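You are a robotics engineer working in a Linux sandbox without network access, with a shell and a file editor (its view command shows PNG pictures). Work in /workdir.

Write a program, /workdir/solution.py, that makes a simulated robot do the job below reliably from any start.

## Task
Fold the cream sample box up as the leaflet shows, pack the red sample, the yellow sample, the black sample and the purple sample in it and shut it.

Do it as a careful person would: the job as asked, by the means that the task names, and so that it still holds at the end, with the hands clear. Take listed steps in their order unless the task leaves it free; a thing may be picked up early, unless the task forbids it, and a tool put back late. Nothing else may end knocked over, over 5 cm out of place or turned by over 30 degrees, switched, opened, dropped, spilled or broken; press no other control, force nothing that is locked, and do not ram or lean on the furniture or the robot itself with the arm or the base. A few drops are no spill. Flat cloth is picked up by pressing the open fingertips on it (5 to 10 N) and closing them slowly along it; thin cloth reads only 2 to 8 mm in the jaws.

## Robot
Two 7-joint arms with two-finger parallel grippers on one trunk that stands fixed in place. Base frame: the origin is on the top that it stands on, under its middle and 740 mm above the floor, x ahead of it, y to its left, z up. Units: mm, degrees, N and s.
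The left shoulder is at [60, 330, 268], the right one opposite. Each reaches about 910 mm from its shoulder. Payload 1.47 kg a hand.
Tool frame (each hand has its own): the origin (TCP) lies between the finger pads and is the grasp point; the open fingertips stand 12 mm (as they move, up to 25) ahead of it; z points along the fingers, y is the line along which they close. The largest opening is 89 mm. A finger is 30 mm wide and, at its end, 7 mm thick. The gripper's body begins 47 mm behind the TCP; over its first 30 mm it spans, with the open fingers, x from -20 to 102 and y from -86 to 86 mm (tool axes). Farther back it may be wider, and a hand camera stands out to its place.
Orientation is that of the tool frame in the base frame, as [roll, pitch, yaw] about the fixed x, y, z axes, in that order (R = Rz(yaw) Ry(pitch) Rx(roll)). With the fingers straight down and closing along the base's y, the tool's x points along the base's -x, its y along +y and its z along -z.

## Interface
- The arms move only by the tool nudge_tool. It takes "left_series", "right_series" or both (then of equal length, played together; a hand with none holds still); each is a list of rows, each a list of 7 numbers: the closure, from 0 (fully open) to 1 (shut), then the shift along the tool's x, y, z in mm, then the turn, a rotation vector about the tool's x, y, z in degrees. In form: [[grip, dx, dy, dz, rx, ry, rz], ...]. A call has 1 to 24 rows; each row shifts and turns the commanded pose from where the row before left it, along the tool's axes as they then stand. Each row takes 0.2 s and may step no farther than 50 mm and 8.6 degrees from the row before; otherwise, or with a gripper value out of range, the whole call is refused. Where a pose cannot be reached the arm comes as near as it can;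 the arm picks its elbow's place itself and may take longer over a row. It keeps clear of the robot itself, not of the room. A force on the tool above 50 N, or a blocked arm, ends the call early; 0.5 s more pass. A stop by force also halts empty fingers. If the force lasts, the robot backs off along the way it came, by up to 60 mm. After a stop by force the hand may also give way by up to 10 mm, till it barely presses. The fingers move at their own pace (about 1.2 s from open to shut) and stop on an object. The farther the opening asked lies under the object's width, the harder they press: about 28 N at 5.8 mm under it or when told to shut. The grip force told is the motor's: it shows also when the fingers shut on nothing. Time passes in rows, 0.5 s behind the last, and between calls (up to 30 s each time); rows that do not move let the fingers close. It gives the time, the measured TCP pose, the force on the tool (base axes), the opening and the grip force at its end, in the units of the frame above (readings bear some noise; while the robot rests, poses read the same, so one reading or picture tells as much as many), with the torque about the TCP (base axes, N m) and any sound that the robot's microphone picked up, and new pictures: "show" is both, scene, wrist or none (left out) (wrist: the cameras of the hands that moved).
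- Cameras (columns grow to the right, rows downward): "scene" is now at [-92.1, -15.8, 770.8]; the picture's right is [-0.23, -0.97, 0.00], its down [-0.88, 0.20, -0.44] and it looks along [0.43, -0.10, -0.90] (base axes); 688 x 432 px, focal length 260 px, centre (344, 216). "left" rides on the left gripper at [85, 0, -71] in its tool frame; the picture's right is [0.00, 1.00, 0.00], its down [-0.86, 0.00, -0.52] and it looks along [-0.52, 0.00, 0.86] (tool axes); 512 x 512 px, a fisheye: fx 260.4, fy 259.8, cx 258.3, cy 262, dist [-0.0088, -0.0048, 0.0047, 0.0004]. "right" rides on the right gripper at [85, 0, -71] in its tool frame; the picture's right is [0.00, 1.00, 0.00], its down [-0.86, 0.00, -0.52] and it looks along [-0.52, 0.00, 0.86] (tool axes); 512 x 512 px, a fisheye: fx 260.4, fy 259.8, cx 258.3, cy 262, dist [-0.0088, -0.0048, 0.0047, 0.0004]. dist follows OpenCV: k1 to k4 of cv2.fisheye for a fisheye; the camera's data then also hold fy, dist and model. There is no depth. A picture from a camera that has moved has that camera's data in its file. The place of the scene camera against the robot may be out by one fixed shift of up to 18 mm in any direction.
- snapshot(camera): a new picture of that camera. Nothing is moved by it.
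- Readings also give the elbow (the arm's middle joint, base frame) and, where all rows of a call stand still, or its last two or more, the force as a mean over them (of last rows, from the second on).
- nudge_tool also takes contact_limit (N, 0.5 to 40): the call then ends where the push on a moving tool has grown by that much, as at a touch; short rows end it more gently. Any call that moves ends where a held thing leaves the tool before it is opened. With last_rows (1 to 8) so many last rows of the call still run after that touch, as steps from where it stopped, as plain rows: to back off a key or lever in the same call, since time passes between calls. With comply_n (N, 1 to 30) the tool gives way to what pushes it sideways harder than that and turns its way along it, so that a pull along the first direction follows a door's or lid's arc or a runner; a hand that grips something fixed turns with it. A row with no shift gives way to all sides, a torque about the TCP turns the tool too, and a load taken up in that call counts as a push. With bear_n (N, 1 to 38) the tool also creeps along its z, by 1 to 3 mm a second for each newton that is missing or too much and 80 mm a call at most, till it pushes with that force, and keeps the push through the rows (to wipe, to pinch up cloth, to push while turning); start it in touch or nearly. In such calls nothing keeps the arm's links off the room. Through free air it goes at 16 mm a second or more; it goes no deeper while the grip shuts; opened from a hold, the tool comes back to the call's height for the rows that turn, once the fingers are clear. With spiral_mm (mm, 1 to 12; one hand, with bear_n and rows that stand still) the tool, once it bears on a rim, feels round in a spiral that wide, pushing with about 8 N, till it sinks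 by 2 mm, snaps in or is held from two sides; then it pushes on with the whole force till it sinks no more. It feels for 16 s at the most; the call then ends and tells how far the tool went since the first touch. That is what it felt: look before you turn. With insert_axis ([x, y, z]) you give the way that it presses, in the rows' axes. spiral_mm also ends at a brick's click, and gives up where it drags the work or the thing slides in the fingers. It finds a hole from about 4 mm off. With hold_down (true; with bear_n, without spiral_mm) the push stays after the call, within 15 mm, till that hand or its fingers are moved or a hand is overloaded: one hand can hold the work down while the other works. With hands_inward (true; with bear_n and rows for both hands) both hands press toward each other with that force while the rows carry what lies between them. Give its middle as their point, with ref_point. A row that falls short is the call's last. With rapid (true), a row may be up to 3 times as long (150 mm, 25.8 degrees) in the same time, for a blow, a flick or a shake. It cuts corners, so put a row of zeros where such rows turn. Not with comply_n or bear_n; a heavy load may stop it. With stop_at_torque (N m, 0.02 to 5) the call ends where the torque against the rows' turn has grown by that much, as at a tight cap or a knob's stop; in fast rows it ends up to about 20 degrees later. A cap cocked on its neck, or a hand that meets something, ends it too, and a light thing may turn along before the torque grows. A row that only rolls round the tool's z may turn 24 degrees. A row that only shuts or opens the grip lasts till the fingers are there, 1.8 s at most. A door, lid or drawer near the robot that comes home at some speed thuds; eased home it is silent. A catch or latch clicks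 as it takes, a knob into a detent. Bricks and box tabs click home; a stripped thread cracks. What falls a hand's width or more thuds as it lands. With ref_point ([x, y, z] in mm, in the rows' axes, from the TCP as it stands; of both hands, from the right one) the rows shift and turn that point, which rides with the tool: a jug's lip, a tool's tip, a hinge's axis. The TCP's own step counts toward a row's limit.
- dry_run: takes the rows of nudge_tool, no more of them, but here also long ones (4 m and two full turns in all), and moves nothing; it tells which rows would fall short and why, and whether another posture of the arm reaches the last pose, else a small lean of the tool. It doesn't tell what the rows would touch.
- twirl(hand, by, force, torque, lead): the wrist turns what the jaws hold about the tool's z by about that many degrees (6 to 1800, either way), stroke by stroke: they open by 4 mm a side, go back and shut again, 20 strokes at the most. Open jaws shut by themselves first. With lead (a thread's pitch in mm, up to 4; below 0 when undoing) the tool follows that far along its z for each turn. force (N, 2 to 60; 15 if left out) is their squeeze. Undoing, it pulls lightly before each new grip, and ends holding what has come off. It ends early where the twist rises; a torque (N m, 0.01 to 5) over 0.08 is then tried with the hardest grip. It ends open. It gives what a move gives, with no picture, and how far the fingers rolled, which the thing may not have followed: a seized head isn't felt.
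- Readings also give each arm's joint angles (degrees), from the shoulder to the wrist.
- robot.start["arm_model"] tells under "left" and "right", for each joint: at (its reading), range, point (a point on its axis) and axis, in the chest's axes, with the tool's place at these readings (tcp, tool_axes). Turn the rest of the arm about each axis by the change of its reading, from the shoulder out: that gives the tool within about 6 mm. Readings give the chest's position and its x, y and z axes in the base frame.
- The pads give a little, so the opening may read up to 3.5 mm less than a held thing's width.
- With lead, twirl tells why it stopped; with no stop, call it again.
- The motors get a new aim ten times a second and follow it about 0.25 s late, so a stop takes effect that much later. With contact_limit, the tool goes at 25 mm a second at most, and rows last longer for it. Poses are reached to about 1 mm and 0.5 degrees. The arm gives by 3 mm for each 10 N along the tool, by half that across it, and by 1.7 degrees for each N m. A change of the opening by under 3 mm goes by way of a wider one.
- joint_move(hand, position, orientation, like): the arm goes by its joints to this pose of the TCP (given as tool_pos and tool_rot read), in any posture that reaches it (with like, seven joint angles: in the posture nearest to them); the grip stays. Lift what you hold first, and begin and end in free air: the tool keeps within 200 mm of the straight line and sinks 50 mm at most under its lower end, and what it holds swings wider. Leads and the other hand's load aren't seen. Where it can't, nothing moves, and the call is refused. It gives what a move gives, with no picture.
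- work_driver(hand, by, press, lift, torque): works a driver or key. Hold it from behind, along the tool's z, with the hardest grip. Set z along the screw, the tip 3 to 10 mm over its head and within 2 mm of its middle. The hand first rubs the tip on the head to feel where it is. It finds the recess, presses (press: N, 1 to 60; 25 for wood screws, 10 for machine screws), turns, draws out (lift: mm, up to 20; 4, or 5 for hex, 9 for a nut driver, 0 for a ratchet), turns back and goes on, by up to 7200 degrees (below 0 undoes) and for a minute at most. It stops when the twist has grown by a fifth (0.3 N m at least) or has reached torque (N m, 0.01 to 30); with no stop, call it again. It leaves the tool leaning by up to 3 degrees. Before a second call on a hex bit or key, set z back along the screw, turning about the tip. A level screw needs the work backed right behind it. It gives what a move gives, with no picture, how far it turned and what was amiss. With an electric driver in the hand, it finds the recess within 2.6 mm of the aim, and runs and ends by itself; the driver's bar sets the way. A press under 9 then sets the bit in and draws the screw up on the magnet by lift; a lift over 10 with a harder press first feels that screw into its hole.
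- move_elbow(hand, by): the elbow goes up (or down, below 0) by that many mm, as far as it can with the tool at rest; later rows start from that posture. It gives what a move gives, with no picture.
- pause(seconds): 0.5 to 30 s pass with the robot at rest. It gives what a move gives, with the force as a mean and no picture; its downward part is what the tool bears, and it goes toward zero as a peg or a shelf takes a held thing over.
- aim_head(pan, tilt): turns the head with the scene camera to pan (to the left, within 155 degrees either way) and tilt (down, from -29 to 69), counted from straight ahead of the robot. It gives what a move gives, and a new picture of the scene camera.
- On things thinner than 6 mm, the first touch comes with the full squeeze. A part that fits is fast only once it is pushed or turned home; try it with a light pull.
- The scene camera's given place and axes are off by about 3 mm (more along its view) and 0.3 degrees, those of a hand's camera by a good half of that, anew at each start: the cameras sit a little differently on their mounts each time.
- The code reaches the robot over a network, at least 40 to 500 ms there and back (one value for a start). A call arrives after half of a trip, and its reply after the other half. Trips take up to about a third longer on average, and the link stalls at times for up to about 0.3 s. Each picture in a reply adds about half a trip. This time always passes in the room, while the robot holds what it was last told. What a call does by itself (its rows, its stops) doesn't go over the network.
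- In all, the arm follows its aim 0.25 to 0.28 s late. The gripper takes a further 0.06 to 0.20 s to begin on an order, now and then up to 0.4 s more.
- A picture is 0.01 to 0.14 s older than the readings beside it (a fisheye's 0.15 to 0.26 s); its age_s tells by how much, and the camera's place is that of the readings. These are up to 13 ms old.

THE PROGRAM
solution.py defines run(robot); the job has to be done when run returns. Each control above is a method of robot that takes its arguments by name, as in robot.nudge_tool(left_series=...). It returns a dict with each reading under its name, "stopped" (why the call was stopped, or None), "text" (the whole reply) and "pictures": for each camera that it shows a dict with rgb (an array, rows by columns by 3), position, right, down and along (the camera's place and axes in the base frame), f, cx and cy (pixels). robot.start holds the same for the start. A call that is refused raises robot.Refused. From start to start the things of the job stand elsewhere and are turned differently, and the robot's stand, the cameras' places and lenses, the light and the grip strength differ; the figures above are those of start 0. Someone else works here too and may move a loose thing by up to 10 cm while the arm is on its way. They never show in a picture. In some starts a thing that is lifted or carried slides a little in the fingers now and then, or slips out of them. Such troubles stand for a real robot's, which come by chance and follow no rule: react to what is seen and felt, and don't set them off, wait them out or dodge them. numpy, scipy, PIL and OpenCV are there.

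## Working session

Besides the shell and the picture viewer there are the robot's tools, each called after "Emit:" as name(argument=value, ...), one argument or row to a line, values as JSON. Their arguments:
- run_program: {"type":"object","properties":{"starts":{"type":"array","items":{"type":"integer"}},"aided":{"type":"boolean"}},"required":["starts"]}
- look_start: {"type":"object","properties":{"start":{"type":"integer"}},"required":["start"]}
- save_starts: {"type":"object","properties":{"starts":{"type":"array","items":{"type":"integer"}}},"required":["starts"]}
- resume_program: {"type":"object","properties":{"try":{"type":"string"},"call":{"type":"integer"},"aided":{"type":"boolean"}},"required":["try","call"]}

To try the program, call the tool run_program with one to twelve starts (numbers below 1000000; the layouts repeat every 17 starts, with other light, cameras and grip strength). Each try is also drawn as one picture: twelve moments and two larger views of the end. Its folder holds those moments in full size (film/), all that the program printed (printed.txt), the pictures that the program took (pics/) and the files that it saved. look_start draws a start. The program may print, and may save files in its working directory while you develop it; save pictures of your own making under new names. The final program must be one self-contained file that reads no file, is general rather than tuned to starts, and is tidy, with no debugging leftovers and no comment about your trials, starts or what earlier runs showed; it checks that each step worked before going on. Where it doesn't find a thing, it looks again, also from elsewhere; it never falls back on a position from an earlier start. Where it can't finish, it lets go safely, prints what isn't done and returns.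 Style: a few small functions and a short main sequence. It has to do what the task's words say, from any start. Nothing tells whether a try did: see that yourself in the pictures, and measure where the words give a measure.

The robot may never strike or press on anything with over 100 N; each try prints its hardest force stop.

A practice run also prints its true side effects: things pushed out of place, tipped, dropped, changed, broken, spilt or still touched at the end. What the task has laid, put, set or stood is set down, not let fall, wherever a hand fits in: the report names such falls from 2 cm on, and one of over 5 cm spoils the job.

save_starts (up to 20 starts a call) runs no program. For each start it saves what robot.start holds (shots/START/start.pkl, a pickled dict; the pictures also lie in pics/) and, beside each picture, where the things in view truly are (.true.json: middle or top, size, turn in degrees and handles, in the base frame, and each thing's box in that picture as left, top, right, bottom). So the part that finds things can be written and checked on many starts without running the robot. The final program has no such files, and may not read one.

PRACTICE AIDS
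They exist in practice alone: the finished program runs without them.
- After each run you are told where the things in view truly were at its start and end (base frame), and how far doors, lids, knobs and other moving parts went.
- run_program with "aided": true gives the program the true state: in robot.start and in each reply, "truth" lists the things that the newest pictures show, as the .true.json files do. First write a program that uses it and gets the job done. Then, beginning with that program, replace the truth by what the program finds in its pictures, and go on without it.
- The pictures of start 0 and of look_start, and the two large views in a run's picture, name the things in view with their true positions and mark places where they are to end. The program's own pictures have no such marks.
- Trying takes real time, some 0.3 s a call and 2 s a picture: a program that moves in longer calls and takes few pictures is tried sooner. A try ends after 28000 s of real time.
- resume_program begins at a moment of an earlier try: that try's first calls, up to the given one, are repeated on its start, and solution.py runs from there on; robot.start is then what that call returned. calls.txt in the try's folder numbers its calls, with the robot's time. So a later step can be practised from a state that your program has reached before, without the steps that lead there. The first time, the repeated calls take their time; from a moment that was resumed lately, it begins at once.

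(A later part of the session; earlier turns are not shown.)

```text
truly, at the end (base frame, mm): cream sample box inside top [323.0, 55.0, 3.0], turned -63.0 degrees; sample board middle [461.0, 243.0, 4.0], turned 59.0 degrees; cream sample box back wall middle [382.0, 85.0, 24.0], turned to 87.7 degrees (shut 90.0, open 0.0); cream sample box left side middle [283.0, 131.0, 24.0], turned to 91.1 degrees (shut 90.0, open 0.0); cream sample box lid middle [328.0, 58.0, 43.0], turned to 95.3 degrees (shut 90.0, open 0.0); folded blue work t-shirt middle [690.0, 532.0, 29.0], turned 46.0 degrees; folded blue work t-shirt middle [674.0, 541.0, 9.0], turned 44.0 degrees; cream sample box right side middle [361.0, -23.0, 24.0], turned to 89.8 degrees (shut 90.0, open 0.0)
truly, parts that move: cream sample box inner wall turns from 90 (shut) to 0 (open) degrees: -0 at the start, -0 to 129.5 on the way, 96 at the end; cream sample box wall top turns from 90 (shut) to 0 (open) degrees: -0 at the start, -0 to 85.5 on the way, 83 at the end; cream sample box right front ear turns from 90 (shut) to 0 (open) degrees: -0 at the start, -55.2 to 155.8 on the way, 89.6 at the end; cream sample box front wall turns from 90 (shut) to 0 (open) degrees: -0 at the start, -0.2 to 90.7 on the way, 89.4 at the end; cream sample box left front ear turns from 90 (shut) to 0 (open) degrees: -0 at the start, -43.5 to 154.5 on the way, 89.6 at the end; cream sample box right side turns from 90 (shut) to 0 (open) degrees: 0 at the start, 0 to 153.6 on the way, 89.8 at the end; cream sample box left side turns from 90 (shut) to 0 (open) degrees: 0 at the start, 0 to 150.4 on the way, 91.1 at the end; cream sample box right back ear turns from 90 (shut) to 0 (open) degrees: 0 at the start, -55.1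 to 162.3 on the way, 92.1 at the end
t=1007.5 real=1317 Lbe=92 Ls=91 Lw=89 Rbe=92 Rs=90 bw=88 l=95

start 23: the program ran to its end; ended at 821 s after 502 calls; force stops 0; side effects: none; picture: runs/091_start23/film.png
truly, at the start (base frame, mm): cream sample box middle [293.0, -36.0, 2.0], turned 120.0 degrees; red sample middle [417.0, 221.0, 18.0], turned -2.0 degrees; cream sample box inside top [292.0, -36.0, 3.0], turned 120.0 degrees; yellow sample middle [493.0, 218.0, 18.0], turned -2.0 degrees; black sample middle [420.0, 296.0, 18.0], turned -2.0 degrees; purple sample middle [496.0, 293.0, 18.0], turned -2.0 degrees; sample board middle [457.0, 257.0, 4.0], turned -2.0 degrees; cream sample box front wall middle [370.0, 10.0, 2.0], turned to -0.0 degrees (shut 90.0, open 0.0); cream sample box wall top middle [393.0, 23.0, 2.0], turned to -0.0 degrees (shut 90.0, open 0.0); cream sample box left front ear middle [427.0, -83.0, 2.0], turned to -0.0 degrees (shut 90.0, open 0.0); cream sample box inner wall middle [415.0, 35.0, 2.0], turned to 0.0 degrees (shut 90.0, open 0.0); cream sample box left side middle [348.0, -130.0, 2.0], turned to -0.0 degrees (shut 90.0, open 0.0); folded blue work t-shirt middle [690.0, 532.0, 29.0], turned 46.0 degrees; folded blue work t-shirt middle [674.0, 541.0, 9.0], turned 44.0 degrees; cream sample box right front ear middle [317.0, 105.0, 2.0], turned to -0.0 degrees (shut 90.0, open 0.0); blue work t-shirt middle [382.0, 795.0, 48.0], its own corners (two of the hem, then the upper outer ends) [[454.0, 734.0, 8.0], [361.0, 789.0, 6.0], [530.0, 830.0, 16.0], [389.0, 704.0, 5.0]], the middle of its top edge [327.0, 896.0, 8.0], 12% lying open
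truly, at the end (base frame, mm): cream sample box middle [340.0, -19.0, 2.0], turned -169.0 degrees; red sample middle [384.0, -49.0, 13.0], turned 31.0 degrees; cream sample box inside top [341.0, -20.0, 3.0], turned -169.0 degrees; yellow sample middle [314.0, -55.0, 13.0], turned 28.0 degrees; black sample middle [402.0, 31.0, 19.0], turned 56.0 degrees; purple sample middle [501.0, 281.0, 23.0], turned -15.0 degrees; cream sample box lid flap middle [377.0, -208.0, 127.0], turned to 59.7 degrees (shut 90.0, open 0.0); cream sample box left lid wing middle [447.0, -141.0, 85.0], turned to 91.0 degrees (shut 90.0, open 0.0); cream sample box lid middle [368.0, -165.0, 70.0], turned to -0.3 degrees (shut 90.0, open 0.0); sample board middle [474.0, 249.0, 4.0], turned 0.0 degrees; cream sample box right lid wing middle [286.0, -172.0, 85.0], turned to 89.9 degrees (shut 90.0, open 0.0); cream sample box back wall middle [356.0, -101.0, 16.0], turned to 40.0 degrees (shut 90.0, open 0.0); cream sample box left back ear middle [412.0, -68.0, 23.0], turned to 92.9 degrees (shut 90.0, open 0.0); cream sample box left front ear middle [385.0, 54.0, 23.0], turned to 89.6 degrees (shut 90.0, open 0.0); cream sample box right back ear middle [292.0, -91.0, 24.0], turned to 93.0 degrees (shut 90.0, open 0.0); cream sample box wall top middle [328.0, 44.0, 47.0], turned to 90.2 degrees (shut 90.0, open 0.0)
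truly, parts that move: cream sample box front wall turns from 90 (shut) to 0 (open) degrees: -0 at the start, -0.1 to 89.9 on the way, 89.4 at the end; cream sample box wall top turns from 90 (shut) to 0 (open) degrees: -0 at the start, -0 to 94.5 on the way, 90.2 at the end; cream sample box left front ear turns from 90 (shut) to 0 (open) degrees: -0 at the start, -44.6 to 154.3 on the way, 89.6 at the end; cream sample box inner wall turns from 90 (shut) to 0 (open) degrees: 0 at the start, 0 to 108.9 on the way, 88.9 at the end; cream sample box left side turns from 90 (shut) to 0 (open) degrees: -0 at the start, -0 to 150.7 on the way, 91.4 at the end; cream sample box right front ear turns from 90 (shut) to 0 (open) degrees: -0 at the start, -53.5 to 154.5 on the way, 89.6 at the end; cream sample box left back ear turns from 90 (shut) to 0 (open) degrees: 0 at the start, -44.6 to 161.5 on the way, 92.9 at the end; cream sample box left lid wing turns from 90 (shut) to 0 (open) degrees: 0 at the start, 0 to 155.9 on the way, 91 at the end
t=820.5 real=1116 Lbe=93 Lfe=90 Lw=91 Rbe=93 Rw=90 bw=40 f=60 wt=90

start 27: the program ran to its end; ended at 750 s after 474 calls; force stops 0; side effects: none; picture: runs/091_start27/film.png
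truly, at the start (base frame, mm): cream sample box middle [273.0, -157.0, 2.0], turned 95.0 degrees; red sample middle [185.0, 116.0, 18.0], turned -53.0 degrees; cream sample box inside top [271.0, -158.0, 3.0], turned 95.0 degrees; yellow sample middle [231.0, 55.0, 18.0], turned -53.0 degrees; black sample middle [245.0, 162.0, 18.0], turned -53.0 degrees; purple sample middle [291.0, 101.0, 18.0], turned -53.0 degrees; sample board middle [238.0, 109.0, 4.0], turned -53.0 degrees; cream sample box left front ear middle [374.0, -258.0, 2.0], turned to -0.0 degrees (shut 90.0, open 0.0); cream sample box inner wall middle [413.0, -145.0, 2.0], turned to 0.0 degrees (shut 90.0, open 0.0); cream sample box wall top middle [387.0, -148.0, 2.0], turned to -0.0 degrees (shut 90.0, open 0.0); cream sample box front wall middle [362.0, -150.0, 2.0], turned to -0.0 degrees (shut 90.0, open 0.0); cream sample box left side middle [282.0, -266.0, 2.0], turned to 0.0 degrees (shut 90.0, open 0.0); cream sample box right front ear middle [355.0, -41.0, 2.0], turned to -0.0 degrees (shut 90.0, open 0.0); cream sample box left back ear middle [194.0, -273.0, 2.0], turned to 0.0 degrees (shut 90.0, open 0.0); cream sample box right side middle [263.0, -49.0, 2.0], turned to 0.0 degrees (shut 90.0, open 0.0); cream sample box back wall middle [184.0, -165.0, 2.0], turned to -0.0 degrees (shut 90.0, open 0.0)
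truly, at the end (base frame, mm): cream sample box inside top [327.0, -78.0, 3.0], turned -174.0 degrees; cream sample box back wall middle [334.0, -143.0, 24.0], turned to 87.5 degrees (shut 90.0, open 0.0); cream sample box lid middle [328.0, -83.0, 43.0], turned to 95.5 degrees (shut 90.0, open 0.0); cream sample box left side middle [413.0, -68.0, 24.0], turned to 91.5 degrees (shut 90.0, open 0.0); cream sample box wall top middle [321.0, -13.0, 47.0], turned to 77.0 degrees (shut 90.0, open 0.0); cream sample box right side middle [241.0, -85.0, 24.0], turned to 89.9 degrees (shut 90.0, open 0.0); sample board middle [235.0, 113.0, 4.0], turned -53.0 degrees
truly, parts that move: cream sample box left front ear turns from 90 (shut) to 0 (open) degrees: -0 at the start, -50.1 to 154.3 on the way, 89.6 at the end; cream sample box inner wall turns from 90 (shut) to 0 (open) degrees: 0 at the start, 0 to 132.6 on the way, 101.9 at the end; cream sample box wall top turns from 90 (shut) to 0 (open) degrees: -0 at the start, -0.5 to 83.6 on the way, 77 at the end; cream sample box front wall turns from 90 (shut) to 0 (open) degrees: -0 at the start, -0.2 to 90.7 on the way, 89.5 at the end; cream sample box left side turns from 90 (shut) to 0 (open) degrees: 0 at the start, 0 to 152.2 on the way, 91.5 at the end; cream sample box right front ear turns from 90 (shut) to 0 (open) degrees: -0 at the start, -55.3 to 153.4 on the way, 89.6 at the end; cream sample box left back ear turns from 90 (shut) to 0 (open) degrees: 0 at the start, -50 to 161 on the way, 90.9 at the end; cream sample box right side turns from 90 (shut) to 0 (open) degrees: 0 at the start, 0 to 153.7 on the way, 89.9 at the end
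t=750.1 real=1063 Lbe=91 Ls=92 Lw=93 Rbe=90 Rs=90 Rw=90 bw=88 l=96 wt=77

start 29: the program ran to its end; ended at 886 s after 529 calls; force stops 1, the hardest at 50 N; side effects: none; picture: runs/091_start29/film.png
truly, at the start (base frame, mm): cream sample box middle [272.0, -72.0, 2.0], turned 62.0 degrees; red sample middle [214.0, 209.0, 18.0], turned 22.0 degrees; cream sample box inside top [271.0, -71.0, 3.0], turned 62.0 degrees; yellow sample middle [285.0, 237.0, 18.0], turned 22.0 degrees; black sample middle [186.0, 279.0, 18.0], turned 22.0 degrees; purple sample middle [257.0, 307.0, 18.0], turned 22.0 degrees; cream sample box right side middle [323.0, 24.0, 2.0], turned to 0.0 degrees (shut 90.0, open 0.0); cream sample box right front ear middle [404.0, -19.0, 2.0], turned to -0.0 degrees (shut 90.0, open 0.0); cream sample box right back ear middle [245.0, 66.0, 2.0], turned to 0.0 degrees (shut 90.0, open 0.0); cream sample box front wall middle [351.0, -114.0, 2.0], turned to -0.0 degrees (shut 90.0, open 0.0); cream sample box wall top middle [374.0, -126.0, 2.0], turned to -0.0 degrees (shut 90.0, open 0.0); cream sample box inner wall middle [397.0, -138.0, 2.0], turned to -0.0 degrees (shut 90.0, open 0.0); cream sample box back wall middle [193.0, -30.0, 2.0], turned to -0.0 degrees (shut 90.0, open 0.0); cream sample box right lid wing middle [163.0, 98.0, 2.0], turned to 0.0 degrees (shut 90.0, open 0.0); sample board middle [236.0, 258.0, 4.0], turned 22.0 degrees; folded blue work t-shirt middle [162.0, 614.0, 29.0], turned 91.0 degrees
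truly, at the end (base frame, mm): cream sample box inside top [327.0, -57.0, 3.0], turned 2.0 degrees; cream sample box wall top middle [329.0, -123.0, 47.0], turned to 84.0 degrees (shut 90.0, open 0.0); cream sample box front wall middle [330.0, -126.0, 24.0], turned to 89.4 degrees (shut 90.0, open 0.0); cream sample box inner wall middle [329.0, -119.0, 25.0], turned to 95.1 degrees (shut 90.0, open 0.0); sample board middle [240.0, 261.0, 4.0], turned 22.0 degrees; cream sample box right side middle [414.0, -56.0, 24.0], turned to 89.7 degrees (shut 90.0, open 0.0); cream sample box right lid wing middle [408.0, -51.0, 26.0], turned to 92.5 degrees (shut 90.0, open 0.0); cream sample box lid middle [327.0, -52.0, 43.0], turned to 95.2 degrees (shut 90.0, open 0.0)
truly, parts that move: cream sample box right side turns from 90 (shut) to 0 (open) degrees: 0 at the start, 0 to 153 on the way, 89.7 at the end; cream sample box right front ear turns from 90 (shut) to 0 (open) degrees: -0 at the start, -53.1 to 153.3 on the way, 89.6 at the end; cream sample box right back ear turns from 90 (shut) to 0 (open) degrees: 0 at the start, -53.1 to 160 on the way, 89.4 at the end; cream sample box front wall turns from 90 (shut) to 0 (open) degrees: -0 at the start, -0.2 to 90.7 on the way, 89.4 at the end; cream sample box wall top turns from 90 (shut) to 0 (open) degrees: -0 at the start, -0 to 86.5 on the way, 84 at the end; cream sample box inner wall turns from 90 (shut) to 0 (open) degrees: -0 at the start, -0 to 133.5 on the way, 95.1 at the end; cream sample box back wall turns from 90 (shut) to 0 (open) degrees: -0 at the start, -0.7 to 90.8 on the way, 87.8 at the end; cream sample box right lid wing turns from 90 (shut) to 0 (open) degrees: 0 at the start, 0 to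 159 on the way, 92.5 at the end
t=886.1 real=1254 Lfe=90 Rfe=90 Rs=90 Rw=92 f=84 fw=89 iw=95 l=95 wt=84

start 39: the program ran to its end; ended at 823 s after 482 calls; force stops 0; side effects: none; picture: runs/091_start39/film.png
truly, at the start (base frame, mm): cream sample box middle [167.0, 125.0, 2.0], turned -76.0 degrees; red sample middle [239.0, -159.0, 18.0], turned 165.0 degrees; cream sample box inside top [168.0, 125.0, 3.0], turned -76.0 degrees; yellow sample middle [166.0, -140.0, 18.0], turned 165.0 degrees; black sample middle [220.0, -233.0, 18.0], turned 165.0 degrees; purple sample middle [146.0, -213.0, 18.0], turned 165.0 degrees; folded blue work t-shirt middle [189.0, -564.0, 29.0], turned -89.0 degrees; cream sample box right lid wing middle [361.0, 71.0, 2.0], turned to 0.0 degrees (shut 90.0, open 0.0); folded blue work t-shirt middle [206.0, -559.0, 9.0], turned -91.0 degrees; cream sample box lid flap middle [412.0, 186.0, 2.0], turned to 0.0 degrees (shut 90.0, open 0.0); cream sample box lid middle [335.0, 167.0, 2.0], turned to -0.0 degrees (shut 90.0, open 0.0); blue work t-shirt middle [592.0, -533.0, 48.0], its own corners (two of the hem, then the upper outer ends) [[498.0, -541.0, 8.0], [602.0, -513.0, 6.0], [512.0, -662.0, 16.0], [523.0, -473.0, 5.0]], the middle of its top edge [703.0, -565.0, 8.0], 12% lying open; cream sample box right back ear middle [279.0, 40.0, 2.0], turned to 0.0 degrees (shut 90.0, open 0.0); sample board middle [193.0, -186.0, 4.0], turned 165.0 degrees; white laundry tub middle [600.0, -555.0, 45.0], turned -90.0 degrees; cream sample box back wall middle [253.0, 146.0, 2.0], turned to -0.0 degrees (shut 90.0, open 0.0)
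truly, at the end (base frame, mm): cream sample box inside top [379.0, 21.0, 3.0], turned -100.0 degrees; sample box leaflet middle [502.0, 481.0, 133.0], turned -92.0 degrees; blue work t-shirt middle [592.0, -533.0, 48.0], its own corners (two of the hem, then the upper outer ends) [[498.0, -541.0, 8.0], [602.0, -513.0, 6.0], [512.0, -662.0, 16.0], [523.0, -473.0, 5.0]], the middle of its top edge [703.0, -565.0, 8.0], 12% lying open; cream sample box left side middle [393.0, 106.0, 24.0], turned to 91.5 degrees (shut 90.0, open 0.0); white laundry tub middle [600.0, -555.0, 45.0], turned -90.0 degrees; cream sample box right lid wing middle [368.0, -60.0, 26.0], turned to 89.3 degrees (shut 90.0, open 0.0); cream sample box right side middle [362.0, -64.0, 24.0], turned to 89.9 degrees (shut 90.0, open 0.0); cream sample box lid middle [384.0, 20.0, 43.0], turned to 95.6 degrees (shut 90.0, open 0.0); cream sample box wall top middle [315.0, 33.0, 47.0], turned to 81.3 degrees (shut 90.0, open 0.0); cream sample box back wall middle [444.0, 9.0, 24.0], turned to 87.4 degrees (shut 90.0, open 0.0); sample board middle [188.0, -183.0, 4.0], turned 166.0 degrees; cream sample box inner wall middle [319.0, 32.0, 25.0], turned to 97.7 degrees (shut 90.0, open 0.0); cream sample box lid flap middle [323.0, 31.0, 22.0], turned to 84.1 degrees (shut 90.0, open 0.0); cream sample box front wall middle [312.0, 34.0, 24.0], turned to 89.4 degrees (shut 90.0, open 0.0)
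truly, parts that move: cream sample box right lid wing turns from 90 (shut) to 0 (open) degrees: 0 at the start, -0.1 to 157.6 on the way, 89.3 at the end; cream sample box lid flap turns from 90 (shut) to 0 (open) degrees: 0 at the start, -0.1 to 105.5 on the way, 84.1 at the end; cream sample box lid turns from 90 (shut) to 0 (open) degrees: -0 at the start, -7.3 to 95.6 on the way, 95.6 at the end; cream sample box right back ear turns from 90 (shut) to 0 (open) degrees: 0 at the start, -51.8 to 159.8 on the way, 89.9 at the end; cream sample box back wall turns from 90 (shut) to 0 (open) degrees: -0 at the start, -0.7 to 90.6 on the way, 87.4 at the end; cream sample box left lid wing turns from 90 (shut) to 0 (open) degrees: 0 at the start, 0 to 155.6 on the way, 90.7 at the end; cream sample box left back ear turns from 90 (shut) to 0 (open) degrees: 0 at the start, -56 to 160.8 on the way, 90.3 at the end; cream sample box right side turns from 90 (shut) to 0 (open) degrees: 0 at the start, 0 to 152.8 on the way, 89.9 at the end
t=823.1 real=1157 Lbe=90 Lfe=90 Ls=92 Lw=91 Rbe=90 Rs=90 Rw=89

start 35: the program ran to its end; ended at 1018 s after 505 calls; force stops 0; side effects: none; picture: runs/091_start35/film.png
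truly, at the start (base frame, mm): cream sample box middle [193.0, -150.0, 2.0], turned 78.0 degrees; red sample middle [209.0, 216.0, 18.0], turned -148.0 degrees; cream sample box inside top [191.0, -150.0, 3.0], turned 78.0 degrees; yellow sample middle [145.0, 175.0, 18.0], turned -148.0 degrees; black sample middle [250.0, 151.0, 18.0], turned -148.0 degrees; purple sample middle [186.0, 111.0, 18.0], turned -148.0 degrees; cream sample box inner wall middle [330.0, -180.0, 2.0], turned to 0.0 degrees (shut 90.0, open 0.0); cream sample box right front ear middle [306.0, -63.0, 2.0], turned to -0.0 degrees (shut 90.0, open 0.0); cream sample box wall top middle [305.0, -175.0, 2.0], turned to -0.0 degrees (shut 90.0, open 0.0); cream sample box front wall middle [280.0, -169.0, 2.0], turned to -0.0 degrees (shut 90.0, open 0.0); cream sample box right side middle [216.0, -43.0, 2.0], turned to 0.0 degrees (shut 90.0, open 0.0); cream sample box left front ear middle [259.0, -276.0, 2.0], turned to -0.0 degrees (shut 90.0, open 0.0); sample board middle [198.0, 163.0, 4.0], turned -148.0 degrees; cream sample box left side middle [169.0, -257.0, 2.0], turned to 0.0 degrees (shut 90.0, open 0.0); cream sample box right back ear middle [130.0, -25.0, 2.0], turned to 0.0 degrees (shut 90.0, open 0.0); cream sample box back wall middle [106.0, -131.0, 2.0], turned to -0.0 degrees (shut 90.0, open 0.0)
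truly, at the end (base frame, mm): cream sample box inside top [339.0, -120.0, 3.0], turned -1.0 degrees; cream sample box wall top middle [338.0, -185.0, 47.0], turned to 81.5 degrees (shut 90.0, open 0.0); cream sample box front wall middle [338.0, -189.0, 24.0], turned to 89.4 degrees (shut 90.0, open 0.0); cream sample box inner wall middle [338.0, -182.0, 25.0], turned to 97.4 degrees (shut 90.0, open 0.0); cream sample box lid flap middle [338.0, -177.0, 22.0], turned to 84.3 degrees (shut 90.0, open 0.0); cream sample box right side middle [425.0, -123.0, 24.0], turned to 89.8 degrees (shut 90.0, open 0.0); cream sample box lid middle [339.0, -115.0, 43.0], turned to 95.4 degrees (shut 90.0, open 0.0); cream sample box left side middle [253.0, -121.0, 24.0], turned to 91.5 degrees (shut 90.0, open 0.0); cream sample box back wall middle [340.0, -54.0, 24.0], turned to 87.7 degrees (shut 90.0, open 0.0); sample board middle [196.0, 167.0, 4.0], turned -148.0 degrees
truly, parts that move: cream sample box inner wall turns from 90 (shut) to 0 (open) degrees: 0 at the start, 0 to 133.7 on the way, 97.4 at the end; cream sample box right front ear turns from 90 (shut) to 0 (open) degrees: -0 at the start, -51.7 to 155.2 on the way, 89.6 at the end; cream sample box wall top turns from 90 (shut) to 0 (open) degrees: -0 at the start, -0.6 to 84.2 on the way, 81.5 at the end; cream sample box front wall turns from 90 (shut) to 0 (open) degrees: -0 at the start, -0.2 to 90.7 on the way, 89.4 at the end; cream sample box right side turns from 90 (shut) to 0 (open) degrees: 0 at the start, 0 to 152.6 on the way, 89.8 at the end; cream sample box left front ear turns from 90 (shut) to 0 (open) degrees: -0 at the start, -47.8 to 155.5 on the way, 89.6 at the end; cream sample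 box left side turns from 90 (shut) to 0 (open) degrees: 0 at the start, 0 to 151.5 on the way, 91.5 at the end; cream sample box right back ear turns from 90 (shut) to 0 (open) degrees: 0 at the start, -51.6 to 163.7 on the way, 91.9 at the end
t=1017.6 real=1348 Lfe=90 Rbe=92 Rfe=90 Rs=90 Rw=92 f=84 fw=89 iw=97 l=95 wt=82

start 32: the program ran to its end; ended at 773 s after 499 calls; force stops 0; side effects: none; picture: runs/091_start32/film.png
truly, at the start (base frame, mm): cream sample box middle [231.0, 16.0, 2.0], turned 109.0 degrees; red sample middle [536.0, 342.0, 18.0], turned -120.0 degrees; cream sample box inside top [230.0, 15.0, 3.0], turned 109.0 degrees; yellow sample middle [498.0, 276.0, 18.0], turned -120.0 degrees; black sample middle [602.0, 304.0, 18.0], turned -120.0 degrees; purple sample middle [564.0, 238.0, 18.0], turned -120.0 degrees; cream sample box left front ear middle [353.0, -58.0, 2.0], turned to -0.0 degrees (shut 90.0, open 0.0); cream sample box inner wall middle [364.0, 61.0, 2.0], turned to 0.0 degrees (shut 90.0, open 0.0); cream sample box wall top middle [340.0, 53.0, 2.0], turned to -0.0 degrees (shut 90.0, open 0.0); cream sample box front wall middle [316.0, 45.0, 2.0], turned to -0.0 degrees (shut 90.0, open 0.0); cream sample box left side middle [267.0, -87.0, 2.0], turned to 0.0 degrees (shut 90.0, open 0.0); sample board middle [550.0, 290.0, 4.0], turned -120.0 degrees; cream sample box right front ear middle [283.0, 149.0, 2.0], turned to -0.0 degrees (shut 90.0, open 0.0); cream sample box left back ear middle [183.0, -116.0, 2.0], turned to 0.0 degrees (shut 90.0, open 0.0); cream sample box back wall middle [147.0, -13.0, 2.0], turned to -0.0 degrees (shut 90.0, open 0.0); cream sample box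 right side middle [196.0, 119.0, 2.0], turned to 0.0 degrees (shut 90.0, open 0.0)
truly, at the end (base frame, mm): cream sample box inside top [330.0, 10.0, 3.0], turned -72.0 degrees; sample board middle [561.0, 285.0, 4.0], turned -119.0 degrees; cream sample box right side middle [354.0, -73.0, 24.0], turned to 89.8 degrees (shut 90.0, open 0.0); cream sample box left side middle [302.0, 92.0, 24.0], turned to 91.5 degrees (shut 90.0, open 0.0); cream sample box back wall middle [392.0, 30.0, 24.0], turned to 87.6 degrees (shut 90.0, open 0.0); cream sample box lid middle [335.0, 12.0, 43.0], turned to 95.4 degrees (shut 90.0, open 0.0)
truly, parts that move: cream sample box left front ear turns from 90 (shut) to 0 (open) degrees: -0 at the start, -54 to 154.5 on the way, 89.6 at the end; cream sample box inner wall turns from 90 (shut) to 0 (open) degrees: 0 at the start, 0 to 128.4 on the way, 96.4 at the end; cream sample box wall top turns from 90 (shut) to 0 (open) degrees: -0 at the start, -0 to 86.7 on the way, 82.6 at the end; cream sample box front wall turns from 90 (shut) to 0 (open) degrees: -0 at the start, -0.2 to 90.7 on the way, 89.4 at the end; cream sample box left side turns from 90 (shut) to 0 (open) degrees: 0 at the start, 0 to 153.2 on the way, 91.5 at the end; cream sample box right front ear turns from 90 (shut) to 0 (open) degrees: -0 at the start, -56.6 to 155.7 on the way, 89.6 at the end; cream sample box left back ear turns from 90 (shut) to 0 (open) degrees: 0 at the start, -54 to 160.4 on the way, 91.6 at the end; cream sample box back wall turns from 90 (shut) to 0 (open) degrees: -0 at the start, -0.6 to 90.7 on the way, 87.6 at the end
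t=773.4 real=1126 Lbe=92 Ls=92 Lw=90 Rbe=91 Rfe=90 Rs=90 Rw=90 bw=88 l=95

start 36: the program ran to its end; ended at 997 s after 554 calls; force stops 0; side effects: none; picture: runs/091_start36/film.png
truly, at the start (base frame, mm): cream sample box middle [168.0, 163.0, 2.0], turned 64.0 degrees; red sample middle [2.0, 597.0, 18.0], turned -79.0 degrees; cream sample box inside top [166.0, 163.0, 3.0], turned 64.0 degrees; yellow sample middle [17.0, 522.0, 18.0], turned -79.0 degrees; black sample middle [76.0, 612.0, 18.0], turned -79.0 degrees; purple sample middle [91.0, 537.0, 18.0], turned -79.0 degrees; folded blue work t-shirt middle [62.0, 914.0, 29.0], turned 91.0 degrees; sample board middle [47.0, 567.0, 4.0], turned -79.0 degrees; folded blue work t-shirt middle [45.0, 909.0, 9.0], turned 89.0 degrees; cream sample box inner wall middle [294.0, 101.0, 2.0], turned to -0.0 degrees (shut 90.0, open 0.0); cream sample box wall top middle [271.0, 112.0, 2.0], turned to -0.0 degrees (shut 90.0, open 0.0); cream sample box front wall middle [248.0, 124.0, 2.0], turned to -0.0 degrees (shut 90.0, open 0.0); cream sample box right front ear middle [298.0, 221.0, 2.0], turned to -0.0 degrees (shut 90.0, open 0.0); cream sample box left front ear middle [203.0, 24.0, 2.0], turned to -0.0 degrees (shut 90.0, open 0.0); cream sample box right side middle [215.0, 261.0, 2.0], turned to 0.0 degrees (shut 90.0, open 0.0)
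truly, at the end (base frame, mm): cream sample box inside top [264.0, 77.0, 3.0], turned 131.0 degrees; cream sample box wall top middle [313.0, 119.0, 47.0], turned to 83.9 degrees (shut 90.0, open 0.0); cream sample box front wall middle [316.0, 122.0, 24.0], turned to 89.4 degrees (shut 90.0, open 0.0); cream sample box inner wall middle [310.0, 117.0, 25.0], turned to 95.1 degrees (shut 90.0, open 0.0); cream sample box lid flap middle [307.0, 114.0, 22.0], turned to 84.0 degrees (shut 90.0, open 0.0); cream sample box lid middle [260.0, 73.0, 43.0], turned to 95.6 degrees (shut 90.0, open 0.0); cream sample box right side middle [209.0, 143.0, 24.0], turned to 90.7 degrees (shut 90.0, open 0.0)
truly, parts that move: cream sample box inner wall turns from 90 (shut) to 0 (open) degrees: -0 at the start, -0 to 134.1 on the way, 95.1 at the end; cream sample box wall top turns from 90 (shut) to 0 (open) degrees: -0 at the start, -0 to 86.4 on the way, 83.9 at the end; cream sample box front wall turns from 90 (shut) to 0 (open) degrees: -0 at the start, -0.1 to 90.7 on the way, 89.4 at the end; cream sample box right front ear turns from 90 (shut) to 0 (open) degrees: -0 at the start, -53.2 to 155.8 on the way, 89.6 at the end; cream sample box left front ear turns from 90 (shut) to 0 (open) degrees: -0 at the start, -51.8 to 154.4 on the way, 89.6 at the end; cream sample box right side turns from 90 (shut) to 0 (open) degrees: 0 at the start, 0 to 153 on the way, 90.7 at the end; cream sample box right back ear turns from 90 (shut) to 0 (open) degrees: 0 at the start, -53.1 to 159.9 on the way, 90.4 at the end; cream sample box left side turns from 90 (shut) to 0 (open) degrees: 0 at the start, 0 to 152.6 on the way, 89.7 at the end
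t=997.3 real=1356 Lfe=90 Rfe=90 Rs=91 f=84 fw=89 iw=95 l=96 wt=84

start 31: the program ran to its end; ended at 1031 s after 524 calls; force stops 0; side effects: none; picture: runs/091_start31/film.png
truly, at the start (base frame, mm): cream sample box middle [264.0, -173.0, 2.0], turned 168.0 degrees; red sample middle [188.0, 255.0, 18.0], turned -61.0 degrees; cream sample box inside top [264.0, -174.0, 3.0], turned 168.0 degrees; yellow sample middle [226.0, 188.0, 18.0], turned -61.0 degrees; black sample middle [255.0, 292.0, 18.0], turned -61.0 degrees; purple sample middle [292.0, 226.0, 18.0], turned -61.0 degrees; cream sample box left front ear middle [390.0, -106.0, 2.0], turned to -0.0 degrees (shut 90.0, open 0.0); cream sample box inner wall middle [294.0, -35.0, 2.0], turned to 0.0 degrees (shut 90.0, open 0.0); cream sample box wall top middle [289.0, -60.0, 2.0], turned to -0.0 degrees (shut 90.0, open 0.0); cream sample box front wall middle [283.0, -85.0, 2.0], turned to -0.0 degrees (shut 90.0, open 0.0); cream sample box left side middle [371.0, -196.0, 2.0], turned to 0.0 degrees (shut 90.0, open 0.0); cream sample box right front ear middle [177.0, -60.0, 2.0], turned to -0.0 degrees (shut 90.0, open 0.0); cream sample box left back ear middle [352.0, -282.0, 2.0], turned to 0.0 degrees (shut 90.0, open 0.0); folded blue work t-shirt middle [162.0, 614.0, 29.0], turned 91.0 degrees; sample board middle [240.0, 240.0, 4.0], turned -61.0 degrees; cream sample box back wall middle [245.0, -260.0, 2.0], turned to -0.0 degrees (shut 90.0, open 0.0)
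truly, at the end (base frame, mm): cream sample box inside top [345.0, -111.0, 3.0], turned 0.0 degrees; cream sample box wall top middle [346.0, -176.0, 47.0], turned to 82.6 degrees (shut 90.0, open 0.0); cream sample box front wall middle [346.0, -179.0, 24.0], turned to 89.4 degrees (shut 90.0, open 0.0); cream sample box inner wall middle [346.0, -172.0, 25.0], turned to 96.4 degrees (shut 90.0, open 0.0); cream sample box right side middle [432.0, -112.0, 24.0], turned to 89.7 degrees (shut 90.0, open 0.0); cream sample box right lid wing middle [427.0, -107.0, 26.0], turned to 91.8 degrees (shut 90.0, open 0.0); cream sample box lid middle [345.0, -106.0, 43.0], turned to 95.0 degrees (shut 90.0, open 0.0); sample board middle [248.0, 240.0, 4.0], turned -60.0 degrees; cream sample box left side middle [259.0, -113.0, 24.0], turned to 91.5 degrees (shut 90.0, open 0.0); cream sample box back wall middle [345.0, -45.0, 24.0], turned to 88.0 degrees (shut 90.0, open 0.0)
truly, parts that move: cream sample box left front ear turns from 90 (shut) to 0 (open) degrees: -0 at the start, -55.6 to 154.8 on the way, 89.6 at the end; cream sample box inner wall turns from 90 (shut) to 0 (open) degrees: 0 at the start, 0 to 130.5 on the way, 96.4 at the end; cream sample box wall top turns from 90 (shut) to 0 (open) degrees: -0 at the start, -0 to 85.1 on the way, 82.6 at the end; cream sample box front wall turns from 90 (shut) to 0 (open) degrees: -0 at the start, -0.2 to 90.8 on the way, 89.4 at the end; cream sample box left side turns from 90 (shut) to 0 (open) degrees: 0 at the start, 0 to 153.8 on the way, 91.5 at the end; cream sample box right front ear turns from 90 (shut) to 0 (open) degrees: -0 at the start, -52.8 to 154.1 on the way, 89.6 at the end; cream sample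 box left back ear turns from 90 (shut) to 0 (open) degrees: 0 at the start, -55.5 to 161 on the way, 93.2 at the end; cream sample box back wall turns from 90 (shut) to 0 (open) degrees: -0 at the start, -0.7 to 90.7 on the way, 88 at the end
t=1031.2 real=1365 Lfe=90 Rfe=90 Rs=90 Rw=92 f=85 fw=89 iw=96 l=95 wt=83
```

```bash
cd /workdir; dev/br 091_start23 091_start9 091_start26 091_start43 091_start29 091_start21 091_start35 091_start36 091_start31; for r in 27 39 32; do grep -h Setback runs/091_start$r/brief.txt; done; grep -c leant runs/091*/log.txt | grep -v ':0'
```

```text
== 091_start23
survey [293. -36. 120.] err [-0. 0.4 0.4];slide l [248 9 120] [9 -10 1];#21 r13 Ls=88/87;slide l [319 13 102] [0 0 0];#57 l23 Rs=88/89;#98 r53 Lfe=90/89;#116 l32 Rfe=90/89;ERR [-1.9 -5. -0.5];#134 r37 FW 89,87,93|89,90,89;#182 r11 Lbe=90/93;slide l [215 -93 -37] [-1 0 0];#202 l21 Rbe=90/93;#234 r11 Rw=90/91;#261 l9 f=58/60;slide l [292 102 -126] [0 0 0];#287 l22 Lw=90/91;#327 r19 bw=42/-1;#348 r43 red sample;#367 r109 yellow sample;slide r [349 71 -177] [-3 1 0];#385 l61 black sample;!the sample is not between the fingers;#408 l3 black sample;!the sample has moved;slide l [332 44 -187] [-2 -3 1];#415 l62 black sample;!the sample is not in its slot;#443 r103 black sample;!the sample has slipped out;#460 l3 black sample;#464 r3 black sample;!the sample has moved;slide r [343 -15 -170] [1 -4 0];#472 r86 black sample;!the sample has moved;#489 l53 black sample;!the sample is not between the fingers;Not done: black sample, purple sample, lid.;t=820.5 real=1116 Lbe=93 Lfe=90 Lw=91 Rbe=93 Rw=90 bw=40 f=60 wt=90;
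== 091_start9
survey [164. -156. 51.] err [0.5 -0.2 -0.3];survey [164. -156. 51.] err [0.5 -0.3 -0.3];slide r [344 -96 51] [-56 -19 1];slide l [333 -85 52] [-2 -2 2];#21 l18 Rs=88/88;slide l [301 17 84] [0 0 0];#105 r25 Ls=88/89;#144 r52 Lfe=90/90;#162 l27 Rfe=90/91;#181 l24 FW 89,87,93|89,81,98;slide l [273 -99 -27] [-1 0 0];#230 l32 Lbe=90/94;#261 l21 ;!row 3 (right hand): F 50 N;#283 l22 Rbe=90/97;#301 l9 f=58/60;#328 r7 Rw=90/92;slide l [228 9 -95] [-1 0 -1];#359 l24 Lw=90/93;#398 r16 bw=42/-1;#418 r81 red sample;#437 r47 yellow sample;#456 r75 black sample;#474 r69 purple sample;slide l [345 22 -97] [0 0 0];#492 r23 bw=88/88 l=93/96 f=86/84;#540 l158 putting the board back;!the box is not to be seen;survey [223. -124. 259.] err None;ERR [0.4 -8.1 -0. ];#580 l60 putting the board back;The box is folded, packed and shut.;t=1333.6 real=1681 Lbe=89 Rs=90 bw=87 l=96;
== 091_start26
survey [163. -156. 51.] err [-0.3 0.3 -0.3];survey [163. -156. 51.] err [-0.2 0.5 -0.3];slide r [178 9 51] [-6 -33 3];slide l [187 6 54] [-2 -5 1];#21 l9 Rs=88/88;slide l [277 45 85] [0 0 0];#105 r11 Ls=88/88;#143 l12 Rfe=90/90;slide l [216 -15 174] [-1 2 0];#162 l8 Lfe=90/88;slide l [306 60 104] [1 0 0];#195 r10 FW 0,0,0|0,1,1;!the edge slips off the fingers;#235 r3 FW 0,0,0|0,1,1;!the edge slips off the fingers;slide l [257 46 93] [0 -1 0];#260 r-3 FW 89,87,93|89,82,97;slide l [290 72 93] [-1 1 0];#321 r25 Lbe=90/94;slide l [273 -33 62] [0 1 1];#352 l9 Rbe=90/91;slide l [150 -142 -18] [0 -1 0];#382 r21 Rw=90/91;#422 l8 f=58/60;ERR [-1. -6. -0.2];slide l [152 83 -128] [-2 2 0];#449 l35 Lw=0/1;!row 1 (right hand): F 51 N;#474 l3 Lw=90/93;slide r [320 38 -267] [0 -2 0];#500 l-10 bw=42/-1;#533 r79 red sample;#552 r43 yellow sample;#570 l66 black sample;#589 r51 purple sample;slide l [292 21 -428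] [-2 1 0];#608 l-6 bw=88/88 l=93/95 f=86/84;ERR [1.3 9.8 -1.4];ERR [1.4 4.3 -0.1];ERR [0.7 -8.8 0.4];#657 l83 putting the board back;The box is folded, packed and shut.;t=1196.9 real=1675 Rbe=89 Rs=91 Rw=89 bw=87 l=96;
== 091_start43
survey [164. -155. 51.] err [0.4 0.5 -0.2];survey [163. -156. 51.] err [0.3 0.5 -0.2];slide r [343 -96 51] [-61 -21 1];slide l [328 -72 52] [-5 -9 2];#21 l16 Rs=88/90;slide l [294 9 84] [0 2 0];#107 r25 Ls=88/90;#146 r51 Lfe=90/91;#166 l38 Rfe=90/90;#184 l18 FW 0,0,0|0,1,1;!the edge slips off the fingers;#211 l3 FW 0,0,0|0,1,1;!the edge slips off the fingers;slide l [349 -9 134] [-1 0 0];#236 l21 FW 89,87,93|90,78,101;#296 r91 Lbe=90/93;#316 l19 Rbe=90/95;slide l [229 -160 -16] [0 -2 0];#335 r24 Rw=90/93;#379 l23 Lw=90/92;#408 l9 f=58/59;slide l [300 -27 -106] [-1 1 -1];#434 r26 bw=42/-1;#466 r97 red sample;#486 r73 yellow sample;#505 r106 black sample;#524 r97 purple sample;slide l [313 -40 -117] [-1 0 0];#542 r19 bw=88/88 l=93/95 f=86/84;ERR [6.4 -2.3 0.2];#590 r128 putting the board back;The box is folded, packed and shut.;t=1282.3 real=1651 Lbe=90 Rbe=89 Rw=90 bw=87 l=96;
== 091_start29
survey [272. -72. 62.] err [-0.5 -0.1 0. ];slide l [272 -27 62] [2 -9 1];#21 l16 Rs=88/88;slide l [291 -37 93] [1 0 0];#58 r20 Ls=88/89;#94 r66 Lfe=90/90;#113 l27 Rfe=90/88;slide l [317 -7 163] [0 -1 0];#132 l17 FW 89,87,93|89,85,94;#189 r70 ;!row 3 (left hand): F 50 N;#209 r36 Lbe=90/98;#227 r14 Rbe=90/92;slide l [135 -170 323] [-2 -5 1];#249 r26 Rw=90/93;#287 l17 Lw=90/93;#318 l8 f=58/60;ERR [-3.4 -2.3 -0.9];slide l [267 -54 283] [-2 0 -1];#349 l19 bw=42/-1;#380 r70 red sample;#400 l89 yellow sample;#420 r40 black sample;!the sample is not between the fingers;#433 r3 black sample;!the sample has moved;#440 l111 black sample;#460 l119 purple sample;slide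 l [326 -57 362] [1 2 0];#478 l24 bw=88/88 l=93/95 f=86/84;The box is folded, packed and shut.;t=886.1 real=1254 Lfe=90 Rfe=90 Rs=90 Rw=92 f=84 fw=89 iw=95 l=95 wt=84;
== 091_start21
survey [273. -27. 79.] err [-0.1 0.1 -0.1];#21 l32 Rs=88/90;slide l [302 32 88] [0 1 0];#48 r38 Ls=88/88;#87 r37 Lfe=90/90;#105 l20 Rfe=90/90;#124 l23 FW 0,0,0|0,1,1;!the edge slips off the fingers;#150 l3 FW 0,0,0|0,1,1;!the edge slips off the fingers;slide l [356 -13 130] [0 -1 0];#176 l23 FW 89,87,93|89,84,95;#235 r85 Lbe=90/93;#254 l19 Rbe=90/94;slide l [236 151 200] [-2 1 0];#272 l27 Lw=90/93;#311 r22 Rw=90/92;#339 r9 f=58/60;slide l [278 92 250] [-2 -1 1];#366 r17 bw=42/-1;#398 r58 red sample;#417 l32 yellow sample;!the sample is not between the fingers;#430 l3 yellow sample;!the sample has moved;#437 r116 yellow sample;#456 r90 black sample;#475 l3 purple sample;slide l [323 57 297] [1 0 0];#494 l22 bw=88/88 l=93/95 f=86/84;The box is folded, packed and shut.;t=1007.5 real=1317 Lbe=92 Ls=91 Lw=89 Rbe=92 Rs=90 bw=88 l=95;
== 091_start35
survey [192. -150. 78.] err [-0.3 0.4 -0.4];slide r [357 -255 78] [-46 20 -3];slide l [327 -115 75] [1 -2 -4];#21 l13 Rs=88/89;slide l [341 -118 91] [0 0 0];#74 r34 Ls=88/89;#112 r80 Lfe=90/90;#132 l24 Rfe=90/90;slide l [294 -55 262] [0 0 0];#150 r23 FW 89,87,93|89,83,96;#209 r23 Rbe=90/95;#229 l8 Lbe=90/94;slide l [174 -57 271] [-1 1 -1];#247 l32 Lw=90/92;#286 r27 Rw=90/92;slide l [156 -118 311] [2 0 1];#313 l9 f=58/59;slide l [292 -118 300] [-1 1 -1];#352 l20 bw=42/-1;#383 l58 red sample;ERR [0.9 -4.1 -0.1];#402 l56 yellow sample;#420 l106 black sample;#439 l75 purple sample;slide l [337 -119 360] [0 0 0];#457 l23 bw=88/88 l=93/95 f=86/84;The box is folded, packed and shut.;t=1017.6 real=1348 Lfe=90 Rbe=92 Rfe=90 Rs=90 Rw=92 f=84 fw=89 iw=97 l=95 wt=82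;
== 091_start36
survey [168. 163. 64.] err [0.2 -0. 0.1];slide l [213 28 64] [-30 96 -1];slide l [212 18 63] [-2 17 -1];#22 l17 Rs=88/89;slide l [273 21 92] [0 1 0];#69 r20 Ls=88/89;#105 l40 Rfe=90/90;#123 r23 Lfe=90/89;slide l [271 35 -8] [-1 0 0];#141 r16 FW 0,0,0|1,1,1;!the edge slips off the fingers;#179 r15 FW 89,87,93|89,85,94;#228 l43 Rbe=90/92;slide l [235 34 -167] [0 1 -1];#247 r29 Lbe=90/94;slide l [159 -176 -28] [0 -1 -1];#278 l20 Lw=90/92;slide l [157 -162 -19] [-1 -1 0];#317 l3 f=58/59;slide l [263 -177 32] [0 -1 -1];#354 l3 Rw=90/92;slide l [206 -11 -89] [0 0 0];#394 l3 bw=42/-1;ERR [-1.6 -5. 0. ];#425 l65 red sample;#445 l68 yellow sample;#464 l54 black sample;#483 l60 purple sample;slide r [265 77 -229] [-1 -1 0];#503 r-2 bw=88/88 l=93/96 f=86/84;The box is folded, packed and shut.;t=997.3 real=1356 Lfe=90 Rfe=90 Rs=91 f=84 fw=89 iw=95 l=96 wt=84;
== 091_start31
survey [264. -172. 168.] err [0.1 -1. -0. ];slide l [219 -37 168] [9 -33 2];#21 r8 Ls=88/89;slide l [320 -24 199] [0 2 0];#61 r23 Rs=88/89;#100 l47 Lfe=90/90;#117 r16 Rfe=90/90;slide l [300 -4 251] [2 1 -1];#135 r21 FW 89,87,93|89,84,96;#197 l45 Lbe=90/94;#218 r16 Rbe=90/92;slide l [152 -171 330] [2 0 0];#238 r20 Rw=90/92;#277 l16 Lw=90/93;#303 l9 f=58/60;slide l [287 -111 291] [-1 2 -1];#331 l19 bw=42/-1;#364 r21 red sample;!the sample is not between the fingers;#377 r3 red sample;!the sample has moved;#384 l58 red sample;!the sample is not in its slot;ERR [-1.2 -4.1 -0.1];#403 l3 red sample;#421 l71 yellow sample;#439 l3 black sample;#458 l72 purple sample;slide l [345 -113 360] [1 1 0];#476 l31 bw=88/88 l=93/95 f=86/85;The box is folded, packed and shut.;t=1031.2 real=1365 Lfe=90 Rfe=90 Rs=90 Rw=92 f=85 fw=89 iw=96 l=95 wt=83;
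Setback: the edge slips off the fingers
```

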